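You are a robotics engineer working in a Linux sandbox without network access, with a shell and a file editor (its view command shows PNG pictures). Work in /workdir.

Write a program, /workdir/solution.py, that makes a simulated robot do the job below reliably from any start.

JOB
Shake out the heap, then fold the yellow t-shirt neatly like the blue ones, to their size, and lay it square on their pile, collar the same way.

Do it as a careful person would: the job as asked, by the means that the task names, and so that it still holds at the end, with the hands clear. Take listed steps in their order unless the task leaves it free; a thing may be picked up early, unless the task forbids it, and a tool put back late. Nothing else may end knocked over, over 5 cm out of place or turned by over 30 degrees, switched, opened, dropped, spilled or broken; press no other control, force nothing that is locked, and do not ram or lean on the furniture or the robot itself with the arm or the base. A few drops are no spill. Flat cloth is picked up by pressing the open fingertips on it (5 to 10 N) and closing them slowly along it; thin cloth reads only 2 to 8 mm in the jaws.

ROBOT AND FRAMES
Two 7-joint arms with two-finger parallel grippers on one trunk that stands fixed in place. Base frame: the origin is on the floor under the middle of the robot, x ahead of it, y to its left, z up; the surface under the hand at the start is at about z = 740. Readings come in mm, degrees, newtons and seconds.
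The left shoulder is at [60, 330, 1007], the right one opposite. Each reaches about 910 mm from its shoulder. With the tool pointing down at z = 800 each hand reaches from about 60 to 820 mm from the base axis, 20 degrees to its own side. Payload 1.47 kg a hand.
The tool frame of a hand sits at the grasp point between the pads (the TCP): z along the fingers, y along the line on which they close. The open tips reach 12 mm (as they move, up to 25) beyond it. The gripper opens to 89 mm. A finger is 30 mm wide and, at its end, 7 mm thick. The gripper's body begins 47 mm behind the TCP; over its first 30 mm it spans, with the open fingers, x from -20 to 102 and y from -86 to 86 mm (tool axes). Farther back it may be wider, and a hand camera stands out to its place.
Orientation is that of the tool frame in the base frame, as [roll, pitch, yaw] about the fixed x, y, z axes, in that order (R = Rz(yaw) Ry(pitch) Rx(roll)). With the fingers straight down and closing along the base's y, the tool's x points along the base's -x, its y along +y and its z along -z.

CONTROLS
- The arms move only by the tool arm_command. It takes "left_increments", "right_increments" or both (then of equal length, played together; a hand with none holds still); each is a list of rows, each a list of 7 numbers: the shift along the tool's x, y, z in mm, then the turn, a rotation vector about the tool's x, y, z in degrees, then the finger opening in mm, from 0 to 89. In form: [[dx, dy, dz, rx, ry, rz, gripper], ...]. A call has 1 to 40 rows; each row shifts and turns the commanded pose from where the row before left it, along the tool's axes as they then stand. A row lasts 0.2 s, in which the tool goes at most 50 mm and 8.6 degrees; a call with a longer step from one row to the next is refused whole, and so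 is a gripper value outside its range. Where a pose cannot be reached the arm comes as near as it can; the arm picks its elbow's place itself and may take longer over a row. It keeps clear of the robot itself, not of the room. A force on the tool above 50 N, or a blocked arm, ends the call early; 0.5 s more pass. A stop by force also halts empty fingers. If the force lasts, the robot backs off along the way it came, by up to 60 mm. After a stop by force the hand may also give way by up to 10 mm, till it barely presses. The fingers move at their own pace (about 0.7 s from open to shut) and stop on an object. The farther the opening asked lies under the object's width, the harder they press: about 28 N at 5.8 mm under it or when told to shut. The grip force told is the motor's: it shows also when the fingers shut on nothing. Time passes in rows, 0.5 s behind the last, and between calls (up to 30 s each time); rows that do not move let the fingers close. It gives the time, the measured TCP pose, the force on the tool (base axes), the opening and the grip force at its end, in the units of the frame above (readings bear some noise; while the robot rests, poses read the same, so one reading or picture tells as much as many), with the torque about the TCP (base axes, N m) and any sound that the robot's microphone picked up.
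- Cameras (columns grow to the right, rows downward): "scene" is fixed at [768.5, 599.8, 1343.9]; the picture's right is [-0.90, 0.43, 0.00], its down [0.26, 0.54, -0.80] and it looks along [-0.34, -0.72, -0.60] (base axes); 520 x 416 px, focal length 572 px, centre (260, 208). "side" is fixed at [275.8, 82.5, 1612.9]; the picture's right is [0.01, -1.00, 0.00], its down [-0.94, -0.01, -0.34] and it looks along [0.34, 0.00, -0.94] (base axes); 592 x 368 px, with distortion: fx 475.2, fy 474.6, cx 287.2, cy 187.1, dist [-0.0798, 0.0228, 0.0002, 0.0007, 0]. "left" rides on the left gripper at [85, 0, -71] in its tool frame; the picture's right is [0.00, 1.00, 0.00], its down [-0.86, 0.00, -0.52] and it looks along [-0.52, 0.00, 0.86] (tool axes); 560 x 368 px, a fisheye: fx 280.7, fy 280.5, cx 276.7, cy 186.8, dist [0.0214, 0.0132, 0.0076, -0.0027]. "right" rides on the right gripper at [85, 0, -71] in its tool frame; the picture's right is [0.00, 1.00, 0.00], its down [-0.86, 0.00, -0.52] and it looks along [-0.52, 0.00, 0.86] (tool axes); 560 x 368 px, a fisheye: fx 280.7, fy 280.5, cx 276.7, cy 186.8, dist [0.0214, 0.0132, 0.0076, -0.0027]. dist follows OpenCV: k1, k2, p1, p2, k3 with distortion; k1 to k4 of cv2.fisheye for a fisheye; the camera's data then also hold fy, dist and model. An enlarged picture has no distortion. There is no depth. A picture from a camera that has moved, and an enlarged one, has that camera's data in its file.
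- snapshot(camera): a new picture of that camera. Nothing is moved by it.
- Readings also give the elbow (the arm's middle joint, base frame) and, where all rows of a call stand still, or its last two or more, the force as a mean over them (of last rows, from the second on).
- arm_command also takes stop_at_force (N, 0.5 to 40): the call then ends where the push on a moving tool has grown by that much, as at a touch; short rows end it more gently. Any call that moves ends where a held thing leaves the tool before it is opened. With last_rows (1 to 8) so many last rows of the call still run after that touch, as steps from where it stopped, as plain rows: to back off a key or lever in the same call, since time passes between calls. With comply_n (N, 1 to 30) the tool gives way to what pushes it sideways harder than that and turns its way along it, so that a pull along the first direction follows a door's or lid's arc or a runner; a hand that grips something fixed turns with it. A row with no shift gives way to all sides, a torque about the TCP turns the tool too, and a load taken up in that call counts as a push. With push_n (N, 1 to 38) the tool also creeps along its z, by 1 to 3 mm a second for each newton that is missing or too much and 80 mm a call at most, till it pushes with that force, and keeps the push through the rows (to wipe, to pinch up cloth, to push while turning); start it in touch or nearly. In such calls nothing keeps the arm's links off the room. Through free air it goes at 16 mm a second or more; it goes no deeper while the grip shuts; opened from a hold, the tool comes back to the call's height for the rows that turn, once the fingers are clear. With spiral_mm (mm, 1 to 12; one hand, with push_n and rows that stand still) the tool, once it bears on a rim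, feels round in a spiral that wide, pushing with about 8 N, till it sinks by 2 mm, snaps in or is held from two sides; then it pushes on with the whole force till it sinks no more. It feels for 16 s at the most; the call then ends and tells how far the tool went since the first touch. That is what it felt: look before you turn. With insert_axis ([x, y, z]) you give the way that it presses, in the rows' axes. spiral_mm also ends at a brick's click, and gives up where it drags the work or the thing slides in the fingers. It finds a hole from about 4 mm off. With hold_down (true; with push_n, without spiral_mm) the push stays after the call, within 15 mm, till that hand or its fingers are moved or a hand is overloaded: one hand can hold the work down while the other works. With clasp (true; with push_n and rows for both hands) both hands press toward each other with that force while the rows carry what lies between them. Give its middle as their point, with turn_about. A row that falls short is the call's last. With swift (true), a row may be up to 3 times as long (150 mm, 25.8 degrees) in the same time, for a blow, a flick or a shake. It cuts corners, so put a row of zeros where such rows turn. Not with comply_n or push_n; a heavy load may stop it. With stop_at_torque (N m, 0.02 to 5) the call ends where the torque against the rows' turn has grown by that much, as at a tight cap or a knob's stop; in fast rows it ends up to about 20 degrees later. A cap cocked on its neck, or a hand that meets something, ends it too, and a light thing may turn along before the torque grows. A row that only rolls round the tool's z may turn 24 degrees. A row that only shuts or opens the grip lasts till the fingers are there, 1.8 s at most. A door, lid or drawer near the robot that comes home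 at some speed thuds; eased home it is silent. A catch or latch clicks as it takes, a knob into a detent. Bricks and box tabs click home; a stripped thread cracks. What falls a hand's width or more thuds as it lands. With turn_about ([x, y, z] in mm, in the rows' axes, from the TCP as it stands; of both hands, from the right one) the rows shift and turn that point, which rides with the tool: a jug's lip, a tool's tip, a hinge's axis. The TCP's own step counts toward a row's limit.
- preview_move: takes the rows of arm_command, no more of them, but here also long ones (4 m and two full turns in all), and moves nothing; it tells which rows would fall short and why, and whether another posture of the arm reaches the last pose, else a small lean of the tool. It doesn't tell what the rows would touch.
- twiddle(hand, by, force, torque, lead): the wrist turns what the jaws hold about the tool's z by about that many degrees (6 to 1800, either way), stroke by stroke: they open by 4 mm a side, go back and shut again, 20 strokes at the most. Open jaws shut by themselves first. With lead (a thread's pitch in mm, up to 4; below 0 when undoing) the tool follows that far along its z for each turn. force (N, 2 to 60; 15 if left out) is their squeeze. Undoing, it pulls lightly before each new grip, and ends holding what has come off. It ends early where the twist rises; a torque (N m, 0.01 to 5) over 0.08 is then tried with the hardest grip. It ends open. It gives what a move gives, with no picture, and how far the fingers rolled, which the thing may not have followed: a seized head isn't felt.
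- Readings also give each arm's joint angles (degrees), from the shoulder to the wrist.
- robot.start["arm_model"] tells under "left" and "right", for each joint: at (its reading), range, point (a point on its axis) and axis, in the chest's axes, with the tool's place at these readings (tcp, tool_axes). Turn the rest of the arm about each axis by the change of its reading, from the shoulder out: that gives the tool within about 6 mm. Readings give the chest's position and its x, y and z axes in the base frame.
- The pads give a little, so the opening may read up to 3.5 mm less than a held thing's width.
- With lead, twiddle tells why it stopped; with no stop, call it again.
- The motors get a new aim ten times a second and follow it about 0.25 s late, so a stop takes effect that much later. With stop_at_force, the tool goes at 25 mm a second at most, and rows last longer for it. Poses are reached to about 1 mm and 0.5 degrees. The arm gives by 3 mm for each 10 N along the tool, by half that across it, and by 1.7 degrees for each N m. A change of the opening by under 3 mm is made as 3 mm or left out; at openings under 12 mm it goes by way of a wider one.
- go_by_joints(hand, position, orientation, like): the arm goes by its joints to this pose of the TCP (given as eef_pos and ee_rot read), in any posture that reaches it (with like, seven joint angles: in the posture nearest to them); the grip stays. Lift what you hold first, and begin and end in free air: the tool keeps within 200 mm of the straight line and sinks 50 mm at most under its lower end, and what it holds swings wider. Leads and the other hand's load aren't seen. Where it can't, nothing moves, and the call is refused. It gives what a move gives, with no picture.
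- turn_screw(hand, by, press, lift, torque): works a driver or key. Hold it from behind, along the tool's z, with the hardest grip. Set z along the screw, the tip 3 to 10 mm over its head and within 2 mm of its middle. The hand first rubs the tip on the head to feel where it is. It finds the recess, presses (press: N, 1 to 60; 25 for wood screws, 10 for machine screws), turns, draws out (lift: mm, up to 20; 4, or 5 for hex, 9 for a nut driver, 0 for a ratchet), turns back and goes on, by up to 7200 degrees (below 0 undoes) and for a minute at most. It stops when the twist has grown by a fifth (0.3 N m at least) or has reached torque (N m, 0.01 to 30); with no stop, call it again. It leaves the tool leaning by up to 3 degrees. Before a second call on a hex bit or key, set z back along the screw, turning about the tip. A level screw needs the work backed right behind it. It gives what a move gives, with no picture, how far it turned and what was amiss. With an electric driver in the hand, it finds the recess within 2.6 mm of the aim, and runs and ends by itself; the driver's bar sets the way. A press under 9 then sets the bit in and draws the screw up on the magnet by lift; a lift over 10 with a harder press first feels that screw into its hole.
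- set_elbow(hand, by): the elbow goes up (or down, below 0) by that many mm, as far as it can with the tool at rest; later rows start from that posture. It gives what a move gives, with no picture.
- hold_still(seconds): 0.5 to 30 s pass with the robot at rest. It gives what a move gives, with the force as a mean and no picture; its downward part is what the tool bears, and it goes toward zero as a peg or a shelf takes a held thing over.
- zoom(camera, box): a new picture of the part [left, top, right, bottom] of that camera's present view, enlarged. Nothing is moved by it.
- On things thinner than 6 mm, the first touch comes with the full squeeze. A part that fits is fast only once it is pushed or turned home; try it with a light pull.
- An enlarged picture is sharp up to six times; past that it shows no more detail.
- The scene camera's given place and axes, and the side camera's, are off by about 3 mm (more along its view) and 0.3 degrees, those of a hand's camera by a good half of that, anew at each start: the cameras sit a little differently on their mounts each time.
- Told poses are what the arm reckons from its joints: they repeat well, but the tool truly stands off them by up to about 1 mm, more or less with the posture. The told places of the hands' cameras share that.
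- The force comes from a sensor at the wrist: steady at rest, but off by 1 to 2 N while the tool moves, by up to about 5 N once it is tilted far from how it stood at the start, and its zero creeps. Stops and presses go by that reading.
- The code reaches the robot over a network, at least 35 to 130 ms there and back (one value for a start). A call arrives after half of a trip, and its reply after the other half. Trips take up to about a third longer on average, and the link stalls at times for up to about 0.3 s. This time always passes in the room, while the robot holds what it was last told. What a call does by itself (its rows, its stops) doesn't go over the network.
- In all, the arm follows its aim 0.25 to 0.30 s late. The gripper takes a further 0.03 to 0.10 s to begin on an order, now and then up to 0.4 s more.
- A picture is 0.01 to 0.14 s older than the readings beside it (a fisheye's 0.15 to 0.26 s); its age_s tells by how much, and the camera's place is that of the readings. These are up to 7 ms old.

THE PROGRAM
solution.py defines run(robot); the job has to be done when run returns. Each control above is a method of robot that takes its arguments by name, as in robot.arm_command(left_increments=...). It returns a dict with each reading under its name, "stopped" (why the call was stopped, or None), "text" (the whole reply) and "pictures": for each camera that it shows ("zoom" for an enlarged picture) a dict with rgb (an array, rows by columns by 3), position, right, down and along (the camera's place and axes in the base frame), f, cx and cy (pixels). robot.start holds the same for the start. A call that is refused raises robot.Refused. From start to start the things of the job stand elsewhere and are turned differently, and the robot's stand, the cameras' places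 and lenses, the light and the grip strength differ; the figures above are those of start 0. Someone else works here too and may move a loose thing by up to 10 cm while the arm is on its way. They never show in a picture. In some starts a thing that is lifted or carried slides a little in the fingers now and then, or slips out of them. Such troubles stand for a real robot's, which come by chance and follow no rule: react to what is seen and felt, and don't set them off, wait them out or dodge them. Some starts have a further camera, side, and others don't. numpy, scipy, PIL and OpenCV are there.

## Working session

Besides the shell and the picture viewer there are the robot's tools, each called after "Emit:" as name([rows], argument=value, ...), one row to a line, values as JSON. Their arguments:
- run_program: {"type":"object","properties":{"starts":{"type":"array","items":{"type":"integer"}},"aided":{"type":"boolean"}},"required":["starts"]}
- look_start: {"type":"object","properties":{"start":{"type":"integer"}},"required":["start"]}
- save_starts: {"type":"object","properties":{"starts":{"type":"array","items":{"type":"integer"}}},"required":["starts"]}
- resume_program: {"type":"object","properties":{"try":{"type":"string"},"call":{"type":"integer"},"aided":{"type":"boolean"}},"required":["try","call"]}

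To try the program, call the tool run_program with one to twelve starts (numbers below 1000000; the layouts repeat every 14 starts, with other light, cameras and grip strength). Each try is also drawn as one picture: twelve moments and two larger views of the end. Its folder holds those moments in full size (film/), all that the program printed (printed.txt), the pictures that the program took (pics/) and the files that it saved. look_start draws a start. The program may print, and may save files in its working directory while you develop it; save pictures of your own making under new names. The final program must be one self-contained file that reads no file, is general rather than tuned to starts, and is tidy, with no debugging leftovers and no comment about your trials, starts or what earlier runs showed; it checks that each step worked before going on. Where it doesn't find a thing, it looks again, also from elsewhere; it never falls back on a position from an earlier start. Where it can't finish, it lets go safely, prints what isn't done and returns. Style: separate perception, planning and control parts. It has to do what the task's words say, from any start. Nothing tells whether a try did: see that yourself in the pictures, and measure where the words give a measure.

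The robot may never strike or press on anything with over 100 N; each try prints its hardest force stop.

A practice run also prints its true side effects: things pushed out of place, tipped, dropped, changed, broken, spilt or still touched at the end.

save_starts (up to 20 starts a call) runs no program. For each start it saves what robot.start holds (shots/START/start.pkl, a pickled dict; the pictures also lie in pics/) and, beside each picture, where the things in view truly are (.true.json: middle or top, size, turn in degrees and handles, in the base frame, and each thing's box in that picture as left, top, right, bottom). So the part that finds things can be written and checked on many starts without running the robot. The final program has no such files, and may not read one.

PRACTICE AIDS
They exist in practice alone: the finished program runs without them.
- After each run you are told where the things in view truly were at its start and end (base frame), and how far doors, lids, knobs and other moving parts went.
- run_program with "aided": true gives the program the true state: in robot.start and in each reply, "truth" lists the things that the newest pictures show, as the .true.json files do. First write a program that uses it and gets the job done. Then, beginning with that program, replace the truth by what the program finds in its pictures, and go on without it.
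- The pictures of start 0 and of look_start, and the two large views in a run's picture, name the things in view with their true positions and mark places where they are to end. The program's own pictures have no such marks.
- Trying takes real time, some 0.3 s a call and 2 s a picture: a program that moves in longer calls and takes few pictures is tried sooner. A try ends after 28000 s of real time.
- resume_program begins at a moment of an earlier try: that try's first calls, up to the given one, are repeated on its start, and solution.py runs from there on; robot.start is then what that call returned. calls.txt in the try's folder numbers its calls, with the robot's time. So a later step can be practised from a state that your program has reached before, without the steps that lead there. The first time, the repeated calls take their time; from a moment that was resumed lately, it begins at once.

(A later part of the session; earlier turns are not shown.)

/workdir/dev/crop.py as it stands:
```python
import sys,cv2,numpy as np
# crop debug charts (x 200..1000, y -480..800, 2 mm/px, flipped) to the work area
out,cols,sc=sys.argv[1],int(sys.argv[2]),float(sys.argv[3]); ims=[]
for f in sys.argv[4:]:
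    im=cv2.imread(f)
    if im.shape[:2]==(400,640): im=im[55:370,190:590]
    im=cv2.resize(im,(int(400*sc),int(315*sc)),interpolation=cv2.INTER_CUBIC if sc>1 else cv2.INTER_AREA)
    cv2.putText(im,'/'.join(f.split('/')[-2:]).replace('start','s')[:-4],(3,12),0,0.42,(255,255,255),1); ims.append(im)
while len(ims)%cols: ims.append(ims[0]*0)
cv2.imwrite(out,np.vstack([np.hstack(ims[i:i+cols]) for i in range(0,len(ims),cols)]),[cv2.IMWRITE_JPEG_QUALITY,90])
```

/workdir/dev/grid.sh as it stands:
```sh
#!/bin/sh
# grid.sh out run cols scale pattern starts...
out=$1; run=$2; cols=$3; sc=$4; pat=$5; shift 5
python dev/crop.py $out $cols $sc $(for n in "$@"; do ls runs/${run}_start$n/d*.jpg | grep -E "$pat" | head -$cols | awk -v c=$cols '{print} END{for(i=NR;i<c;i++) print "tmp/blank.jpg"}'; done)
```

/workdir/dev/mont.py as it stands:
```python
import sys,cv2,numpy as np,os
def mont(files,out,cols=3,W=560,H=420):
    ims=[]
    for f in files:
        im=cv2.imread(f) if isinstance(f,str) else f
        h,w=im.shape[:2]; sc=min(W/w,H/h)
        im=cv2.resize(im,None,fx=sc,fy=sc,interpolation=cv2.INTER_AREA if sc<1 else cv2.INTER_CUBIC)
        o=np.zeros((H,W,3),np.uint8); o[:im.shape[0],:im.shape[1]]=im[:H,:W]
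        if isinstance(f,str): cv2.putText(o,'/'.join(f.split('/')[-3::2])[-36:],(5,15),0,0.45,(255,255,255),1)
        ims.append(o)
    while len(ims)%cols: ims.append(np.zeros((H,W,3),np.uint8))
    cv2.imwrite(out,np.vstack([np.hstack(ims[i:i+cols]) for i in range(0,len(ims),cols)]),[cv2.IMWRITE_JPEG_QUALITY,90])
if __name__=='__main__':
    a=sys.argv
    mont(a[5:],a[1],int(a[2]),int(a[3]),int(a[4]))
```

```bash
cd /workdir; for n in 0 1 2 3 4 5 6 7 8 9 10 11; do grep -E "layout|STATE|SETBACK|PACKET|ONE|STRIP" runs/014_start$n/log.txt | grep -v "STATE heap" | sed -E 's/ +[0-9]+s / /; s/ (merit|shoulders|sides|collar|front|area)/ /g' | cut -c1-135; done; dev/grid.sh tmp/m1.jpg 014 7 0.66 'laid|one|strip|packet|end' 0 1 2 3 4 5; dev/grid.sh tmp/m2.jpg 014 7 0.66 'laid|one|strip|packet|end' 6 7 8 9 10 11
```

```text
   0.0 layout 0 {shoulders:1 depth:26 tuck:shallow beyond:8 ridge:40 direct:False over:0 peel:14}
  90.3 STATE shake  0.26  [0,0] hem 0 0.18  0  0  False up 142 [541,-47]  70812
 168.6 STATE shake  0.54  [0,0] hem 1 1  1  0  False up -179 [706,78]  105660
 196.1 STATE hem  0.79  [1,1] hem 1 1  1  1  True up 0.6 [357,72]  144936
 221.4 ONE 0.79 1 [[151,153,153,215,244,170],[-91,-91,-91,-92,-94,-92]]
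   0.0 layout 1 {shoulders:1 depth:26 tuck:steep beyond:8 ridge:40 direct:False over:0 peel:26}
  79.3 STATE shake  0.43  [1,1] hem 0 0  0  1  True up -49 [264,112]  83140
 108.7 STATE   0.55  [0,0.88] hem 0.92 1  0.42  0.31  True up 2.51 [357,-4.93]  123108
 139.8 STATE hem  0.81  [1,1] hem 1 1  1  1  True up -2.55 [372,-28]  138412
 165.9 ONE 0.69 0.85 [[92,90,91,92,96,95],[-149,-148,-147,-170,-178,-173]]
 192.1 STRIP 0.95 1 [[94,91,89,89,93,96],[-96,-91,-89,-89,-94,-96]]
 227.9 PACKET [666,-48] 0 264 239
   0.0 layout 2 {shoulders:-1 depth:26 tuck:shallow beyond:8 ridge:54 direct:True over:0 peel:26}
  82.4 STATE shake  0.17  [0,0] hem 0.18 1  0  0  False up -144 [511,181]  51676
 165.9 STATE shake  0.57  [1,1] hem 0 0  0  1  True up 38 [299,-53]  97996
 194.3 STATE   0.54  [0.75,1] hem 0 0.27  0  1  False up 171 [716,4.61]  119100
   0.0 layout 3 {shoulders:-1 depth:20 tuck:steep beyond:8 ridge:40 direct:False over:0 peel:14}
  79.9 STATE shake  0.55  [0,0] hem 1 1  1  0  False up -179 [693,83]  108216
 108.9 STATE hem  0.81  [1,1] hem 1 1  1  1  True up -1.16 [353,69]  141484
 133.1 ONE 0.86 0.96 [[160,158,158,218,245,169],[-90,-96,-96,-94,-94,-93]]
 159.3 STRIP 0.92 0.97 [[92,93,91,92,93,89],[-91,-93,-93,-90,-92,-91]]
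 193.4 PACKET [639,45] -3.43 219 243
   0.0 layout 4 {shoulders:1 depth:20 tuck:shallow beyond:40 ridge:40 direct:False over:0 peel:14}
  78.4 STATE shake  0.6  [1,1] hem 0 0  0  1  False up 40 [298,-167]  102664
 107.2 STATE   0.66  [1,1] hem 0.27 1  0.83  1  False up 2.66 [349,-39]  132580
 135.8 STATE hem  0.58  [1,1] hem 0.83 1  1  0.81  True up 180 [752,-17.33]  136600
 162.0 ONE 0.77 0.88 [[158,158,154,183,196,168],[-94,-94,-92,-92,-94,-98]]
 188.0 STRIP 0.83 0.97 [[92,92,85,83,88,92],[-90,-92,-89,-89,-92,-92]]
 218.6 PACKET [440,17] -180 278 248
   0.0 layout 5 {shoulders:1 depth:20 tuck:steep beyond:40 ridge:54 direct:False over:0 peel:26}
  79.1 STATE shake  0.52  [1,1] hem 0 0  0  1  True up -35 [285,84]  92576
 109.1 STATE   0.56  [1,1] hem 0.33 1  0.83  1  True up -1.28 [351,-16.91]  126852
 139.8 STATE hem  0.65  [1,1] hem 0.45 1  1  1  True up -4.53 [330,-42]  143500
 164.4 ONE 0.64 0.73 [[90,91,91,91,95,97],[-151,-154,-155,-194,-200,-167]]
 188.9 STRIP 0.8 0.91 [[95,91,89,89,94,97],[-92,-90,-90,-92,-93,-92]]
 224.0 PACKET [625,-37] -3.43 208 241
   0.0 layout 6 {shoulders:-1 depth:26 tuck:shallow beyond:40 ridge:40 direct:True over:15 peel:26}
  87.5 STATE shake  0.19  [1,1] hem 0 0  0  1  False up 4.4 [95,-19.99]  52532
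 161.7 STATE shake  0.16  [0.12,0.25] hem 0 0  0  0.75  False up -64 [274,121]  44420
   0.0 layout 7 {shoulders:-1 depth:26 tuck:steep beyond:40 ridge:40 direct:False over:15 peel:14}
  81.1 STATE shake  0.55  [1,1] hem 0 0  0  1  False up 40 [286,-148]  95544
 112.9 STATE   0.64  [1,0.62] hem 0.92 1  1  0.38  True up 178 [728,-30]  134580
 142.3 STATE hem  0.7  [1,1] hem 1 1  1  0.75  True up -180 [745,-22]  136464
 169.0 STATE hem  0.76  [1,1] hem 1 1  1  0.94  True up -179 [747,-15.59]  136008
 194.7 ONE 0.73 0.82 [[161,156,155,174,192,173],[-93,-94,-93,-92,-93,-93]]
 220.2 STRIP 0.82 0.89 [[93,91,90,86,89,95],[-91,-91,-90,-90,-91,-92]]
 249.0 PACKET [446,7.63] -178 283 253
   0.0 layout 8 {shoulders:1 depth:26 tuck:shallow beyond:8 ridge:54 direct:False over:15 peel:14}
  81.2 STATE shake  0.4  [1,1] hem 0 0  0  1  False up -30 [201,213]  71808
 108.3 STATE   0.43  [1,1] hem 0 0  0  1  False up -2.75 [355,80]  73916
 140.5 STATE   0.43  [1,1] hem 0 0  0  1  False up 1.48 [360,62]  74304
 171.5 STATE   0.41  [0.88,1] hem 0 0  0  1  False up 0.56 [358,59]  73748
 201.2 STATE   0.35  [1,1] hem 0 0  0  1  False up 0.25 [357,65]  71668
   0.0 layout 9 {shoulders:1 depth:20 tuck:steep beyond:8 ridge:40 direct:False over:15 peel:26}
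  91.2 STATE shake  0.52  [0,0] hem 1 1  1  0  False up 178 [690,58]  105596
 121.5 STATE hem  0.82  [1,1] hem 1 1  1  1  True up 0.66 [354,74]  139912
 147.0 ONE 0.79 0.92 [[143,145,151,215,242,164],[-91,-93,-91,-93,-94,-91]]
 174.2 STRIP 0.91 1 [[90,89,92,90,93,87],[-88,-89,-90,-92,-91,-91]]
 208.4 PACKET [647,70] -4.57 226 241
   0.0 layout 10 {shoulders:-1 depth:20 tuck:shallow beyond:8 ridge:40 direct:True over:15 peel:26}
  77.3 STATE shake  0.5  [1,1] hem 0 0  0  1  True up -36 [290,89]  96656
 105.4 STATE   0.44  [0.62,0.25] hem 0.09 0.27  0.08  0.69  False up 178 [720,-27]  123304
 137.2 STATE hem  0.52  [1,1] hem 0.33 1  0  1  True up -4.78 [362,-33]  129732
 163.0 ONE 0.61 0.68 [[100,94,91,90,91,104],[-133,-136,-141,-158,-183,-163]]
 187.9 STRIP 0.71 0.98 [[90,83,79,80,83,96],[-90,-89,-88,-90,-94,-95]]
   0.0 layout 11 {shoulders:-1 depth:20 tuck:steep beyond:8 ridge:54 direct:False over:15 peel:14}
  82.9 STATE shake  0.49  [1,1] hem 0 0  0  1  True up 44 [279,-74]  87472
 111.7 STATE   0.55  [1,1] hem 0.36 1  0  1  False up 177 [717,43]  128444
 139.2 STATE hem  0.67  [1,1] hem 0.09 0.73  0.33  1  True up -2.41 [359,78]  137712
 164.4 ONE 0.67 0.8 [[115,127,139,216,218,159],[-91,-95,-95,-94,-93,-92]]
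 191.3 STRIP 0.81 0.92 [[99,96,94,95,111,119],[-92,-99,-97,-95,-96,-96]]
 222.1 PACKET [636,73] -0 254 248
```

View /workdir/tmp/m1.jpg

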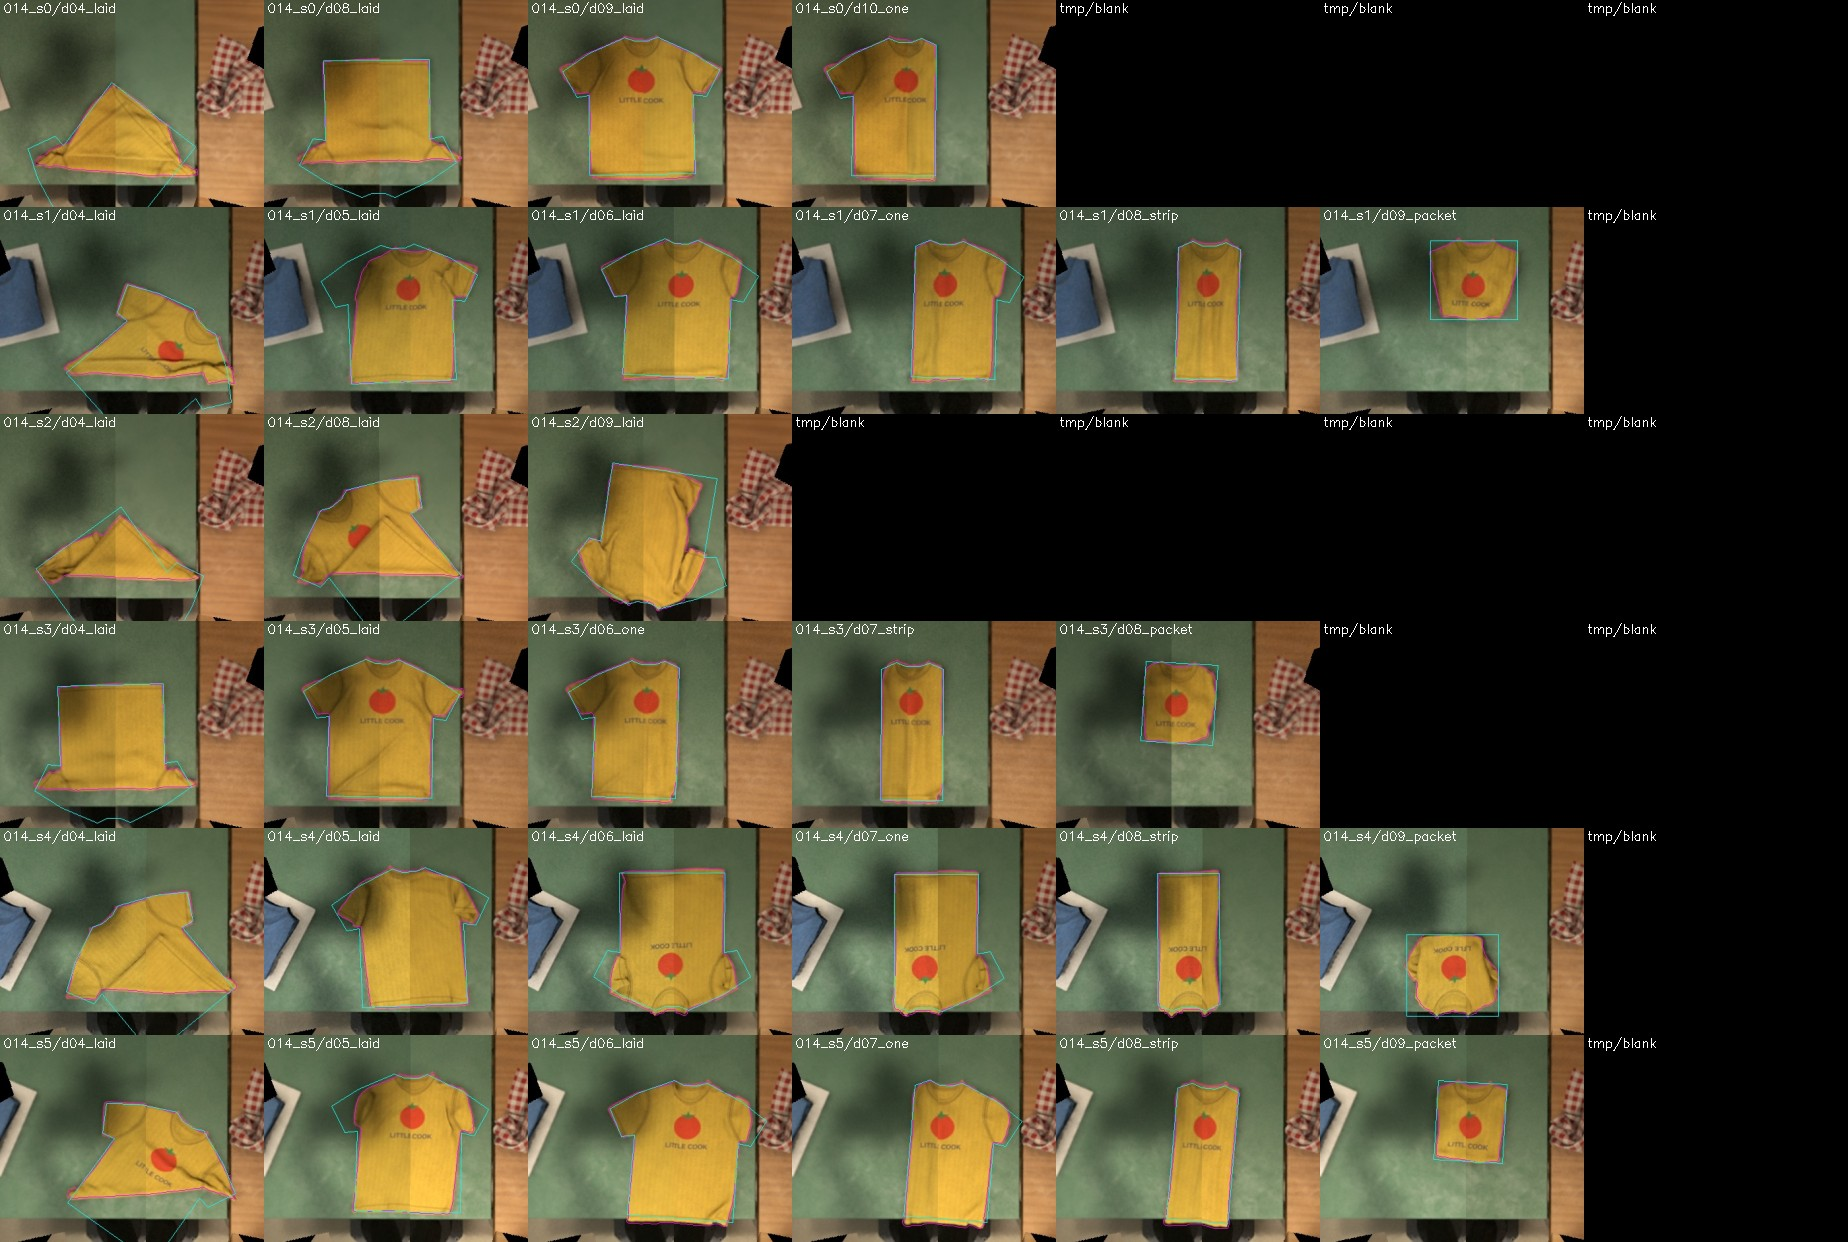

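View /workdir/tmp/m2.jpg

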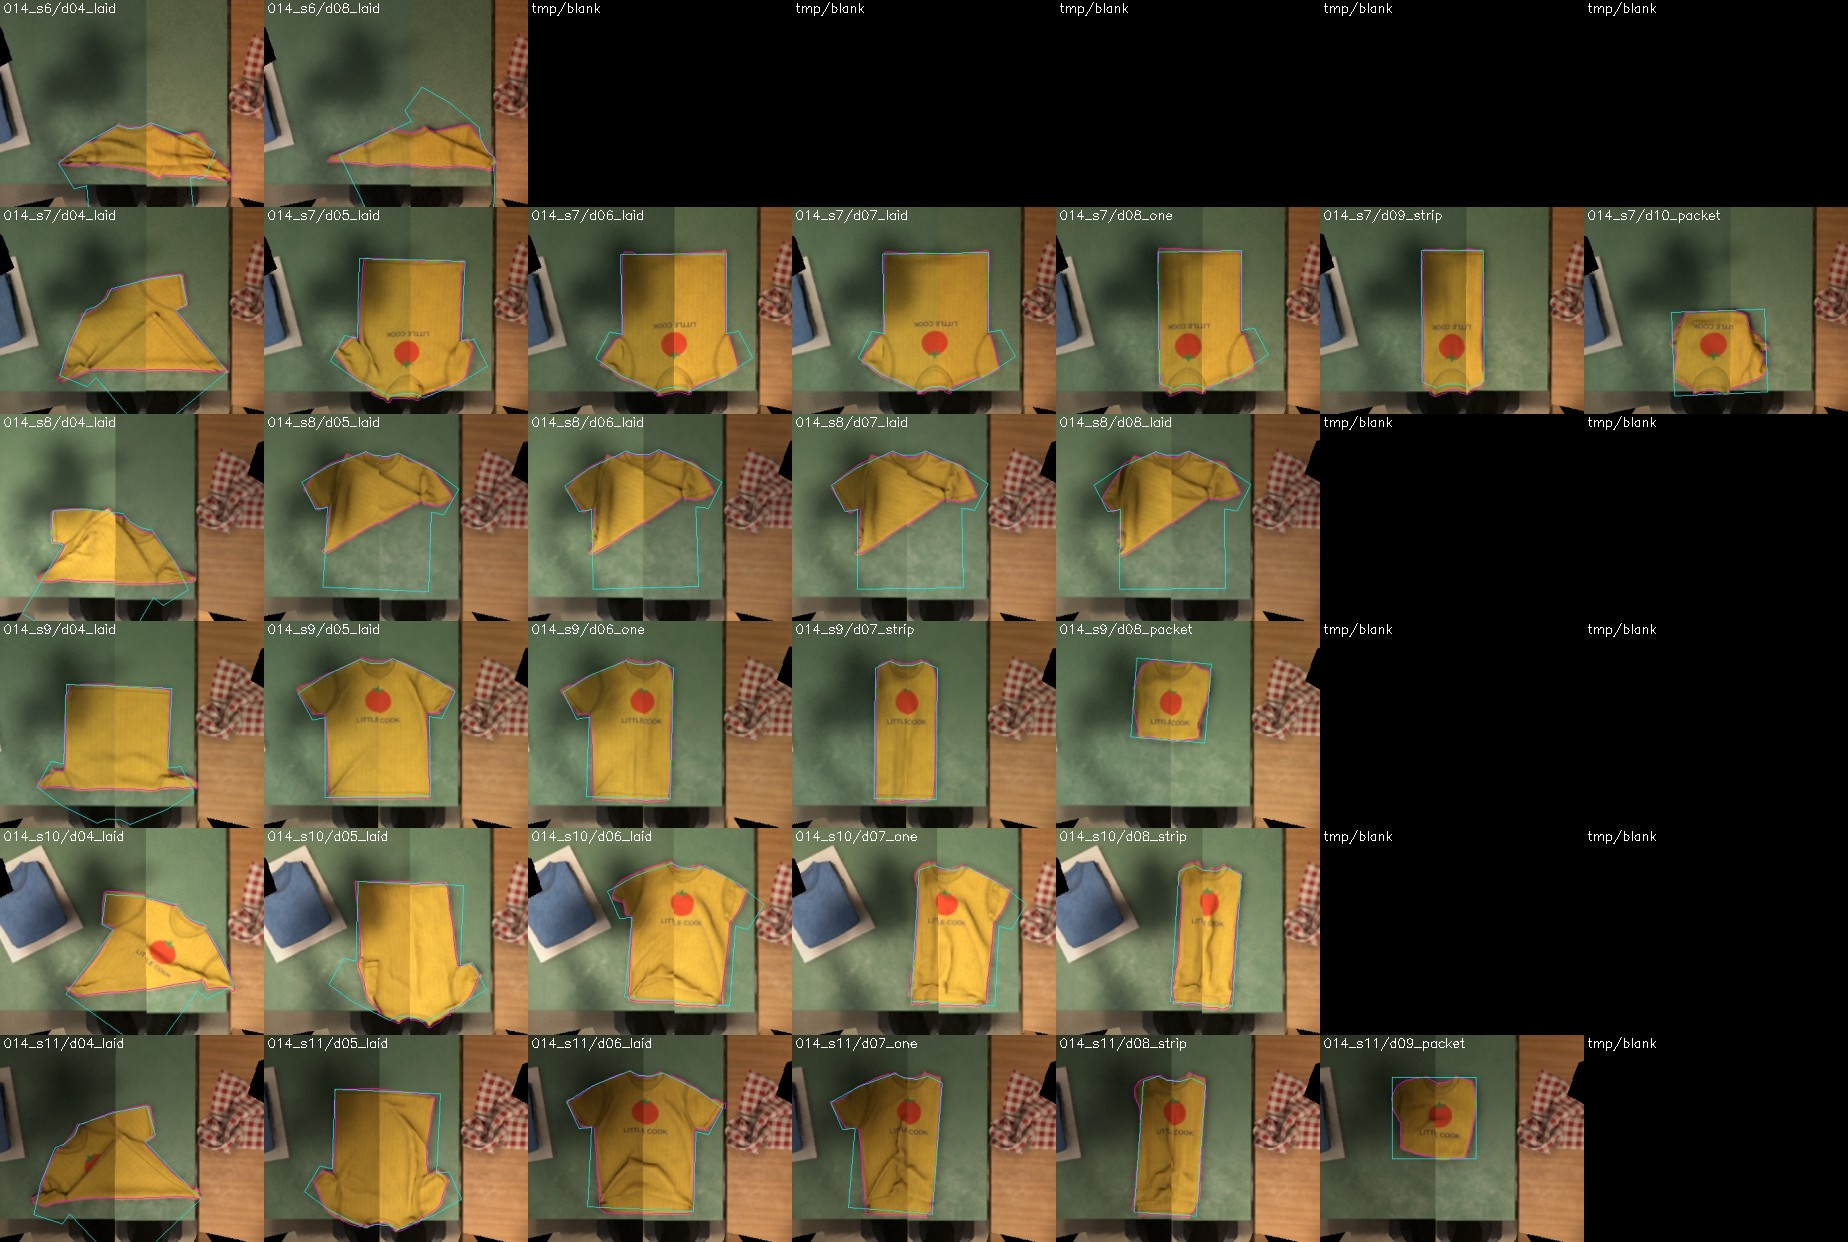

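```bash
cd /workdir; f(){ n=$1; echo $(ls runs/014_start$n/pics/*scene.png | tail -3 | head -2) $(ls runs/014_start$n/pics/*zoom.png | tail -2); }; python dev/mont.py tmp/m1.jpg 4 450 380 $(f 3) $(f 5) $(f 9) $(f 1) $(f 4); grep -A22 "ONE" runs/014_start0/log.txt | cut -c1-330 | tail -8
```

```text
 227.2  3029s   mv 5 s L [714,171,832] y 0 l [10,0] g 40 F [-0.3,-0.3,0] R [316,172,819] y 0 l [40,0] g 40 F [-0.5,0.6,0]  | [[358,226,765],[351,33,741],[677,10,741],[684,314,751]] [767,72,742] 0.75 765
 229.2  3036s   mv 3  L [724,171,772] y 0 l [10,0] g 40 F [-0.2,-0.4,0] R [354,172,773] y 0 l [40,0] g 40 F [-0.1,0.7,0.1]  | [[356,220,763],[351,33,741],[677,10,741],[684,314,751]] [767,72,742] 0.75 763
 231.4  3048s   mv 8 p L [729,152,769] y 0 l [10,0] g 4.4 F [-0.3,1.9,6.7] R [360,155,770] y 0 l [40,0] g 2.9 F [-1,1.7,7.1] ERR 5.92  | [[353,187,759],[351,35,742],[677,10,741],[700,282,753]] [770,72,744] 0.69 761
 233.6  3060s   mv 7  L [726,13.1,909] y 0 l [12,-1] g 4.4 F [-0.6,0,-0.2] ERR 6.04 R [344,12.9,905] y 0 l [40,0] g 2.9 F [0,0.1,-0.3] ERR 5.13  | [[341,48,859],[351,34,742],[677,10,741],[678,52,763]] [768,13,800] 0.22 900
 236.2  3078s   mv 9  L [723,168,769] y 0 l [10,-32] g 4.4 F [-0.2,0,-0.2] ERR 6.7 R [346,158,766] y 0 l [57,-32] g 3.3 F [-1,-1.8,7.5] ERR 11  | [[343,110,742],[350,34,742],[676,10,741],[678,56,752]] [758,76,751] 0.52 771
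 236.2  3078s   tx right hand out of reach, approached as far as the arm can: row 9 (row 9: the arm would meet the other arm; short by 9.0 mm and 1.0 degrees)
 237.0  3082s   mv 8  L [726,169,776] y 0 l [10,-32] g 24 F [-0.2,0,-0.5] ERR 88 R [347,158,765] y -1 l [57,-32] g 24 F [1.5,-0.4,6] ERR 100  | [[346,106,742],[350,34,742],[676,10,741],[678,56,752]] [758,76,751] 0.52 771
 237.0  3082s   tx right hand out of reach, approached as far as the arm can: row 1 (row 1: the arm would meet the other arm; short by 11.0 mm and 1.0 degrees) [-6.9,50,18.2,85,29,38,-18.2] [317,344,1157] [70,57,15.5,83,-70,92,116] [141,-69,1126]
```

View /workdir/tmp/m1.jpg

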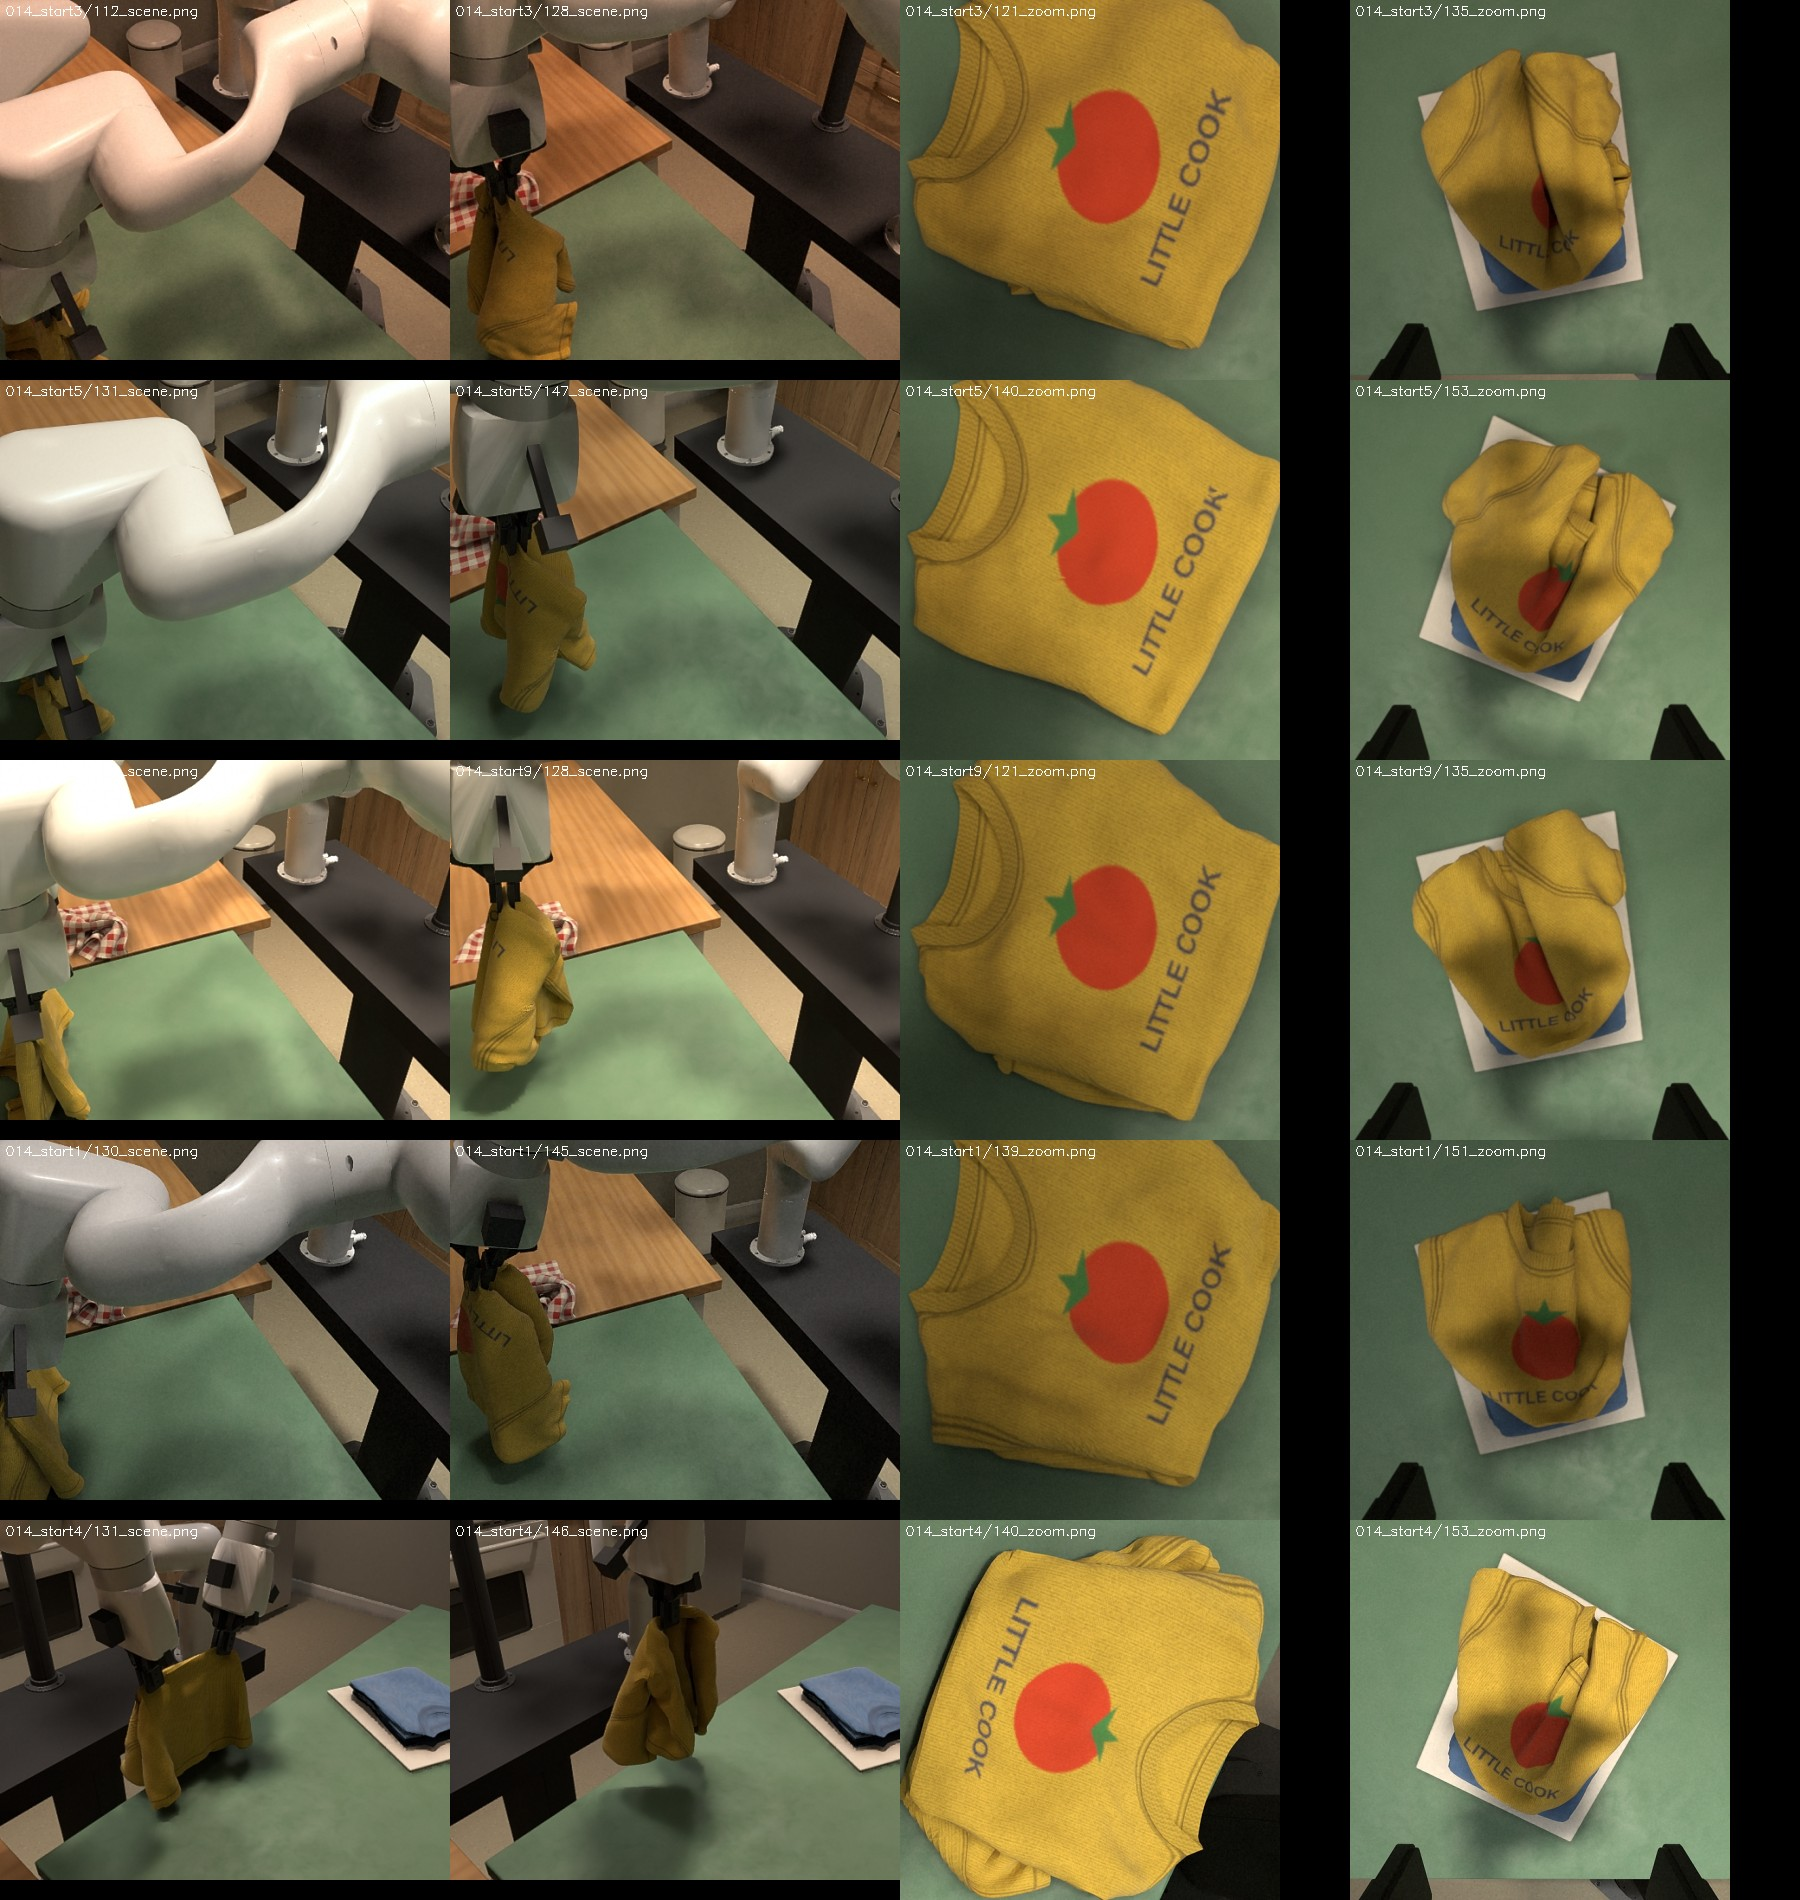

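```bash
cd /workdir; for d in 003_start0 004_start0 005_start0 013_start7 014_start3; do echo $d; grep -E "^ *[0-9.]+ +[0-9]+s" runs/$d/log.txt | awk 'NR%18==1{printf "%s:%s ",$1,$2} END{print $1":"$2}'; done; grep -n "" runs/014_start3/calls.txt | sed -n '100,125p' | cut -c1-150; grep -A14 "STRIP" runs/014_start3/log.txt | cut -c1-250
```

```text
003_start0
:
004_start0
:
005_start0
2.4:2s 43.3:481s 81.7:843s 102.3:997s
013_start7
0.0:0s 42.5:477s 83.8:930s 114.7:1145s 146.9:1368s 174.3:1540s 216.1:1797s 238.9:1997s
014_start3
0.0:0s 35.7:490s 76.6:1084s 107.4:1310s 133.1:1552s 181.6:1921s 215.2:2315s
100:100 197.8 s arm_command
101:101 199.0 s arm_command
102:102 201.2 s arm_command
103:103 203.7 s arm_command
104:104 203.8 s snapshot
105:105 209.9 s arm_command
106:106 212.1 s arm_command
107:107 214.3 s go_by_joints
108:108 215.2 s arm_command
109:109 215.3 s snapshot
110:110 215.5 s zoom
111:111 215.6 s snapshot
 159.3  1775s STRIP 0.92 0.97 [[92,93,91,92,93,89],[-91,-93,-93,-90,-92,-91]]
 159.3  1784s costs [45,423]
 159.3  1784s PLAN half 45 left at [549,118] closing 0 sweep 1 open 40 yaw 90 lean [0,-10] cost 22 end lean [8,-10]
 159.3  1784s PLAN half 45 right at [548,-9.53] closing 12 sweep 1 open 40 yaw -78 lean [0,0] cost 23 end lean [20,0]
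 171.3  1794s   mv 9 s L [529,134,835] y 90 l [0,-10] g 40 F [-0.3,-0.1,0.2] R [530,-11.4,835] y -78 l [0,0] g 40 F [0.6,-0.3,0.3]  | [[347,105,742],[349,7,742],[682,90,741],[677,39,745]] [760,56,748] 0.53 768
 172.5  1800s   mv 3  L [530,125,776] y 90 l [0,-10] g 40 F [-0.2,-0.2,0.2] R [530,-10.9,776] y -78 l [0,0] g 40 F [0.8,-0.3,0.3]  | [[347,105,742],[349,7,742],[682,90,741],[677,39,745]] [760,56,748] 0.53 768
 174.6  1822s   mv 8 p L [550,122,770] y 90 l [0,-10] g 6.8 F [-2.5,-0.5,7.3] ERR 5.7 R [550,-5.8,769] y -78 l [0,1] g 6 F [-1.8,-1.2,7.5] ERR 6.38  | [[377,115,742],[377,9,742],[682,90,741],[677,39,746]] [760,56,747] 0.5 768
 178.0  1861s   mv 10  L [735,129,964] y 90 l [5,-12] g 6.4 F [-0.2,-0.1,0] ERR 5.09 R [729,-21,962] y -78 l [16,7] g 2.8 F [0.2,-0.1,0.2] ERR 6.32  | [[729,125,758],[692,-12,764],[720,42,762],[737,36,781]] [781,62,750] 0.15 954
 181.6  1921s   mv 11  L [537,126,782] y 90 l [8,-10] g 6.4 F [-0.1,0,1] R [531,-12.9,780] y -78 l [20,0] g 2.8 F [0.5,0,0.5] ERR 5.62  | [[696,129,746],[656,-8,742],[686,38,741],[681,34,752]] [755,52,744] 0.34 777
 183.7  1939s   mv 6  L [501,124,863] y 90 l [4,-5] g 24 F [-0.2,0.2,0.2] R [497,-11.9,862] y -78 l [10,0] g 24 F [0.6,-0.2,0.4]  | [[698,129,745],[657,-8,742],[686,39,741],[682,34,752]] [756,53,745] 0.34 778
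 187.9  1944s   mv 0 j L [545,259,1197] y -70 l [6,-16] g 24 F [-0.2,-0.1,0.1]  | [[698,129,745],[657,-8,742],[686,39,741],[682,34,752]] [756,53,745] 0.34 778
 192.0  1949s   mv 0 j R [544,-120,1197] y 70 l [6,16] g 24 F [0.4,-0.1,0.2]  | [[698,129,745],[657,-8,742],[686,39,741],[682,34,752]] [756,53,745] 0.34 778
 193.4  1950s   mv 2 s L [545,260,1197] y -70 l [6,-16] g 89 F [-0.3,0.1,0.2] R [544,-120,1197] y 70 l [6,16] g 89 F [0.5,-0.1,0.2]  | [[698,129,745],[657,-8,742],[686,39,741],[682,34,752]] [756,53,745] 0.34 778
 193.4  1954s PACKET [639,45] -3.43 219 243
 193.4  1955s PLAN stack 26 left at [549,50] closing -3 sweep 1 open 44 yaw -93 lean [0,0] cost 26 end lean [12,3]grep: runs/003_start0/log.txt: No such file or directory
grep: runs/004_start0/log.txt: No such file or directory
```

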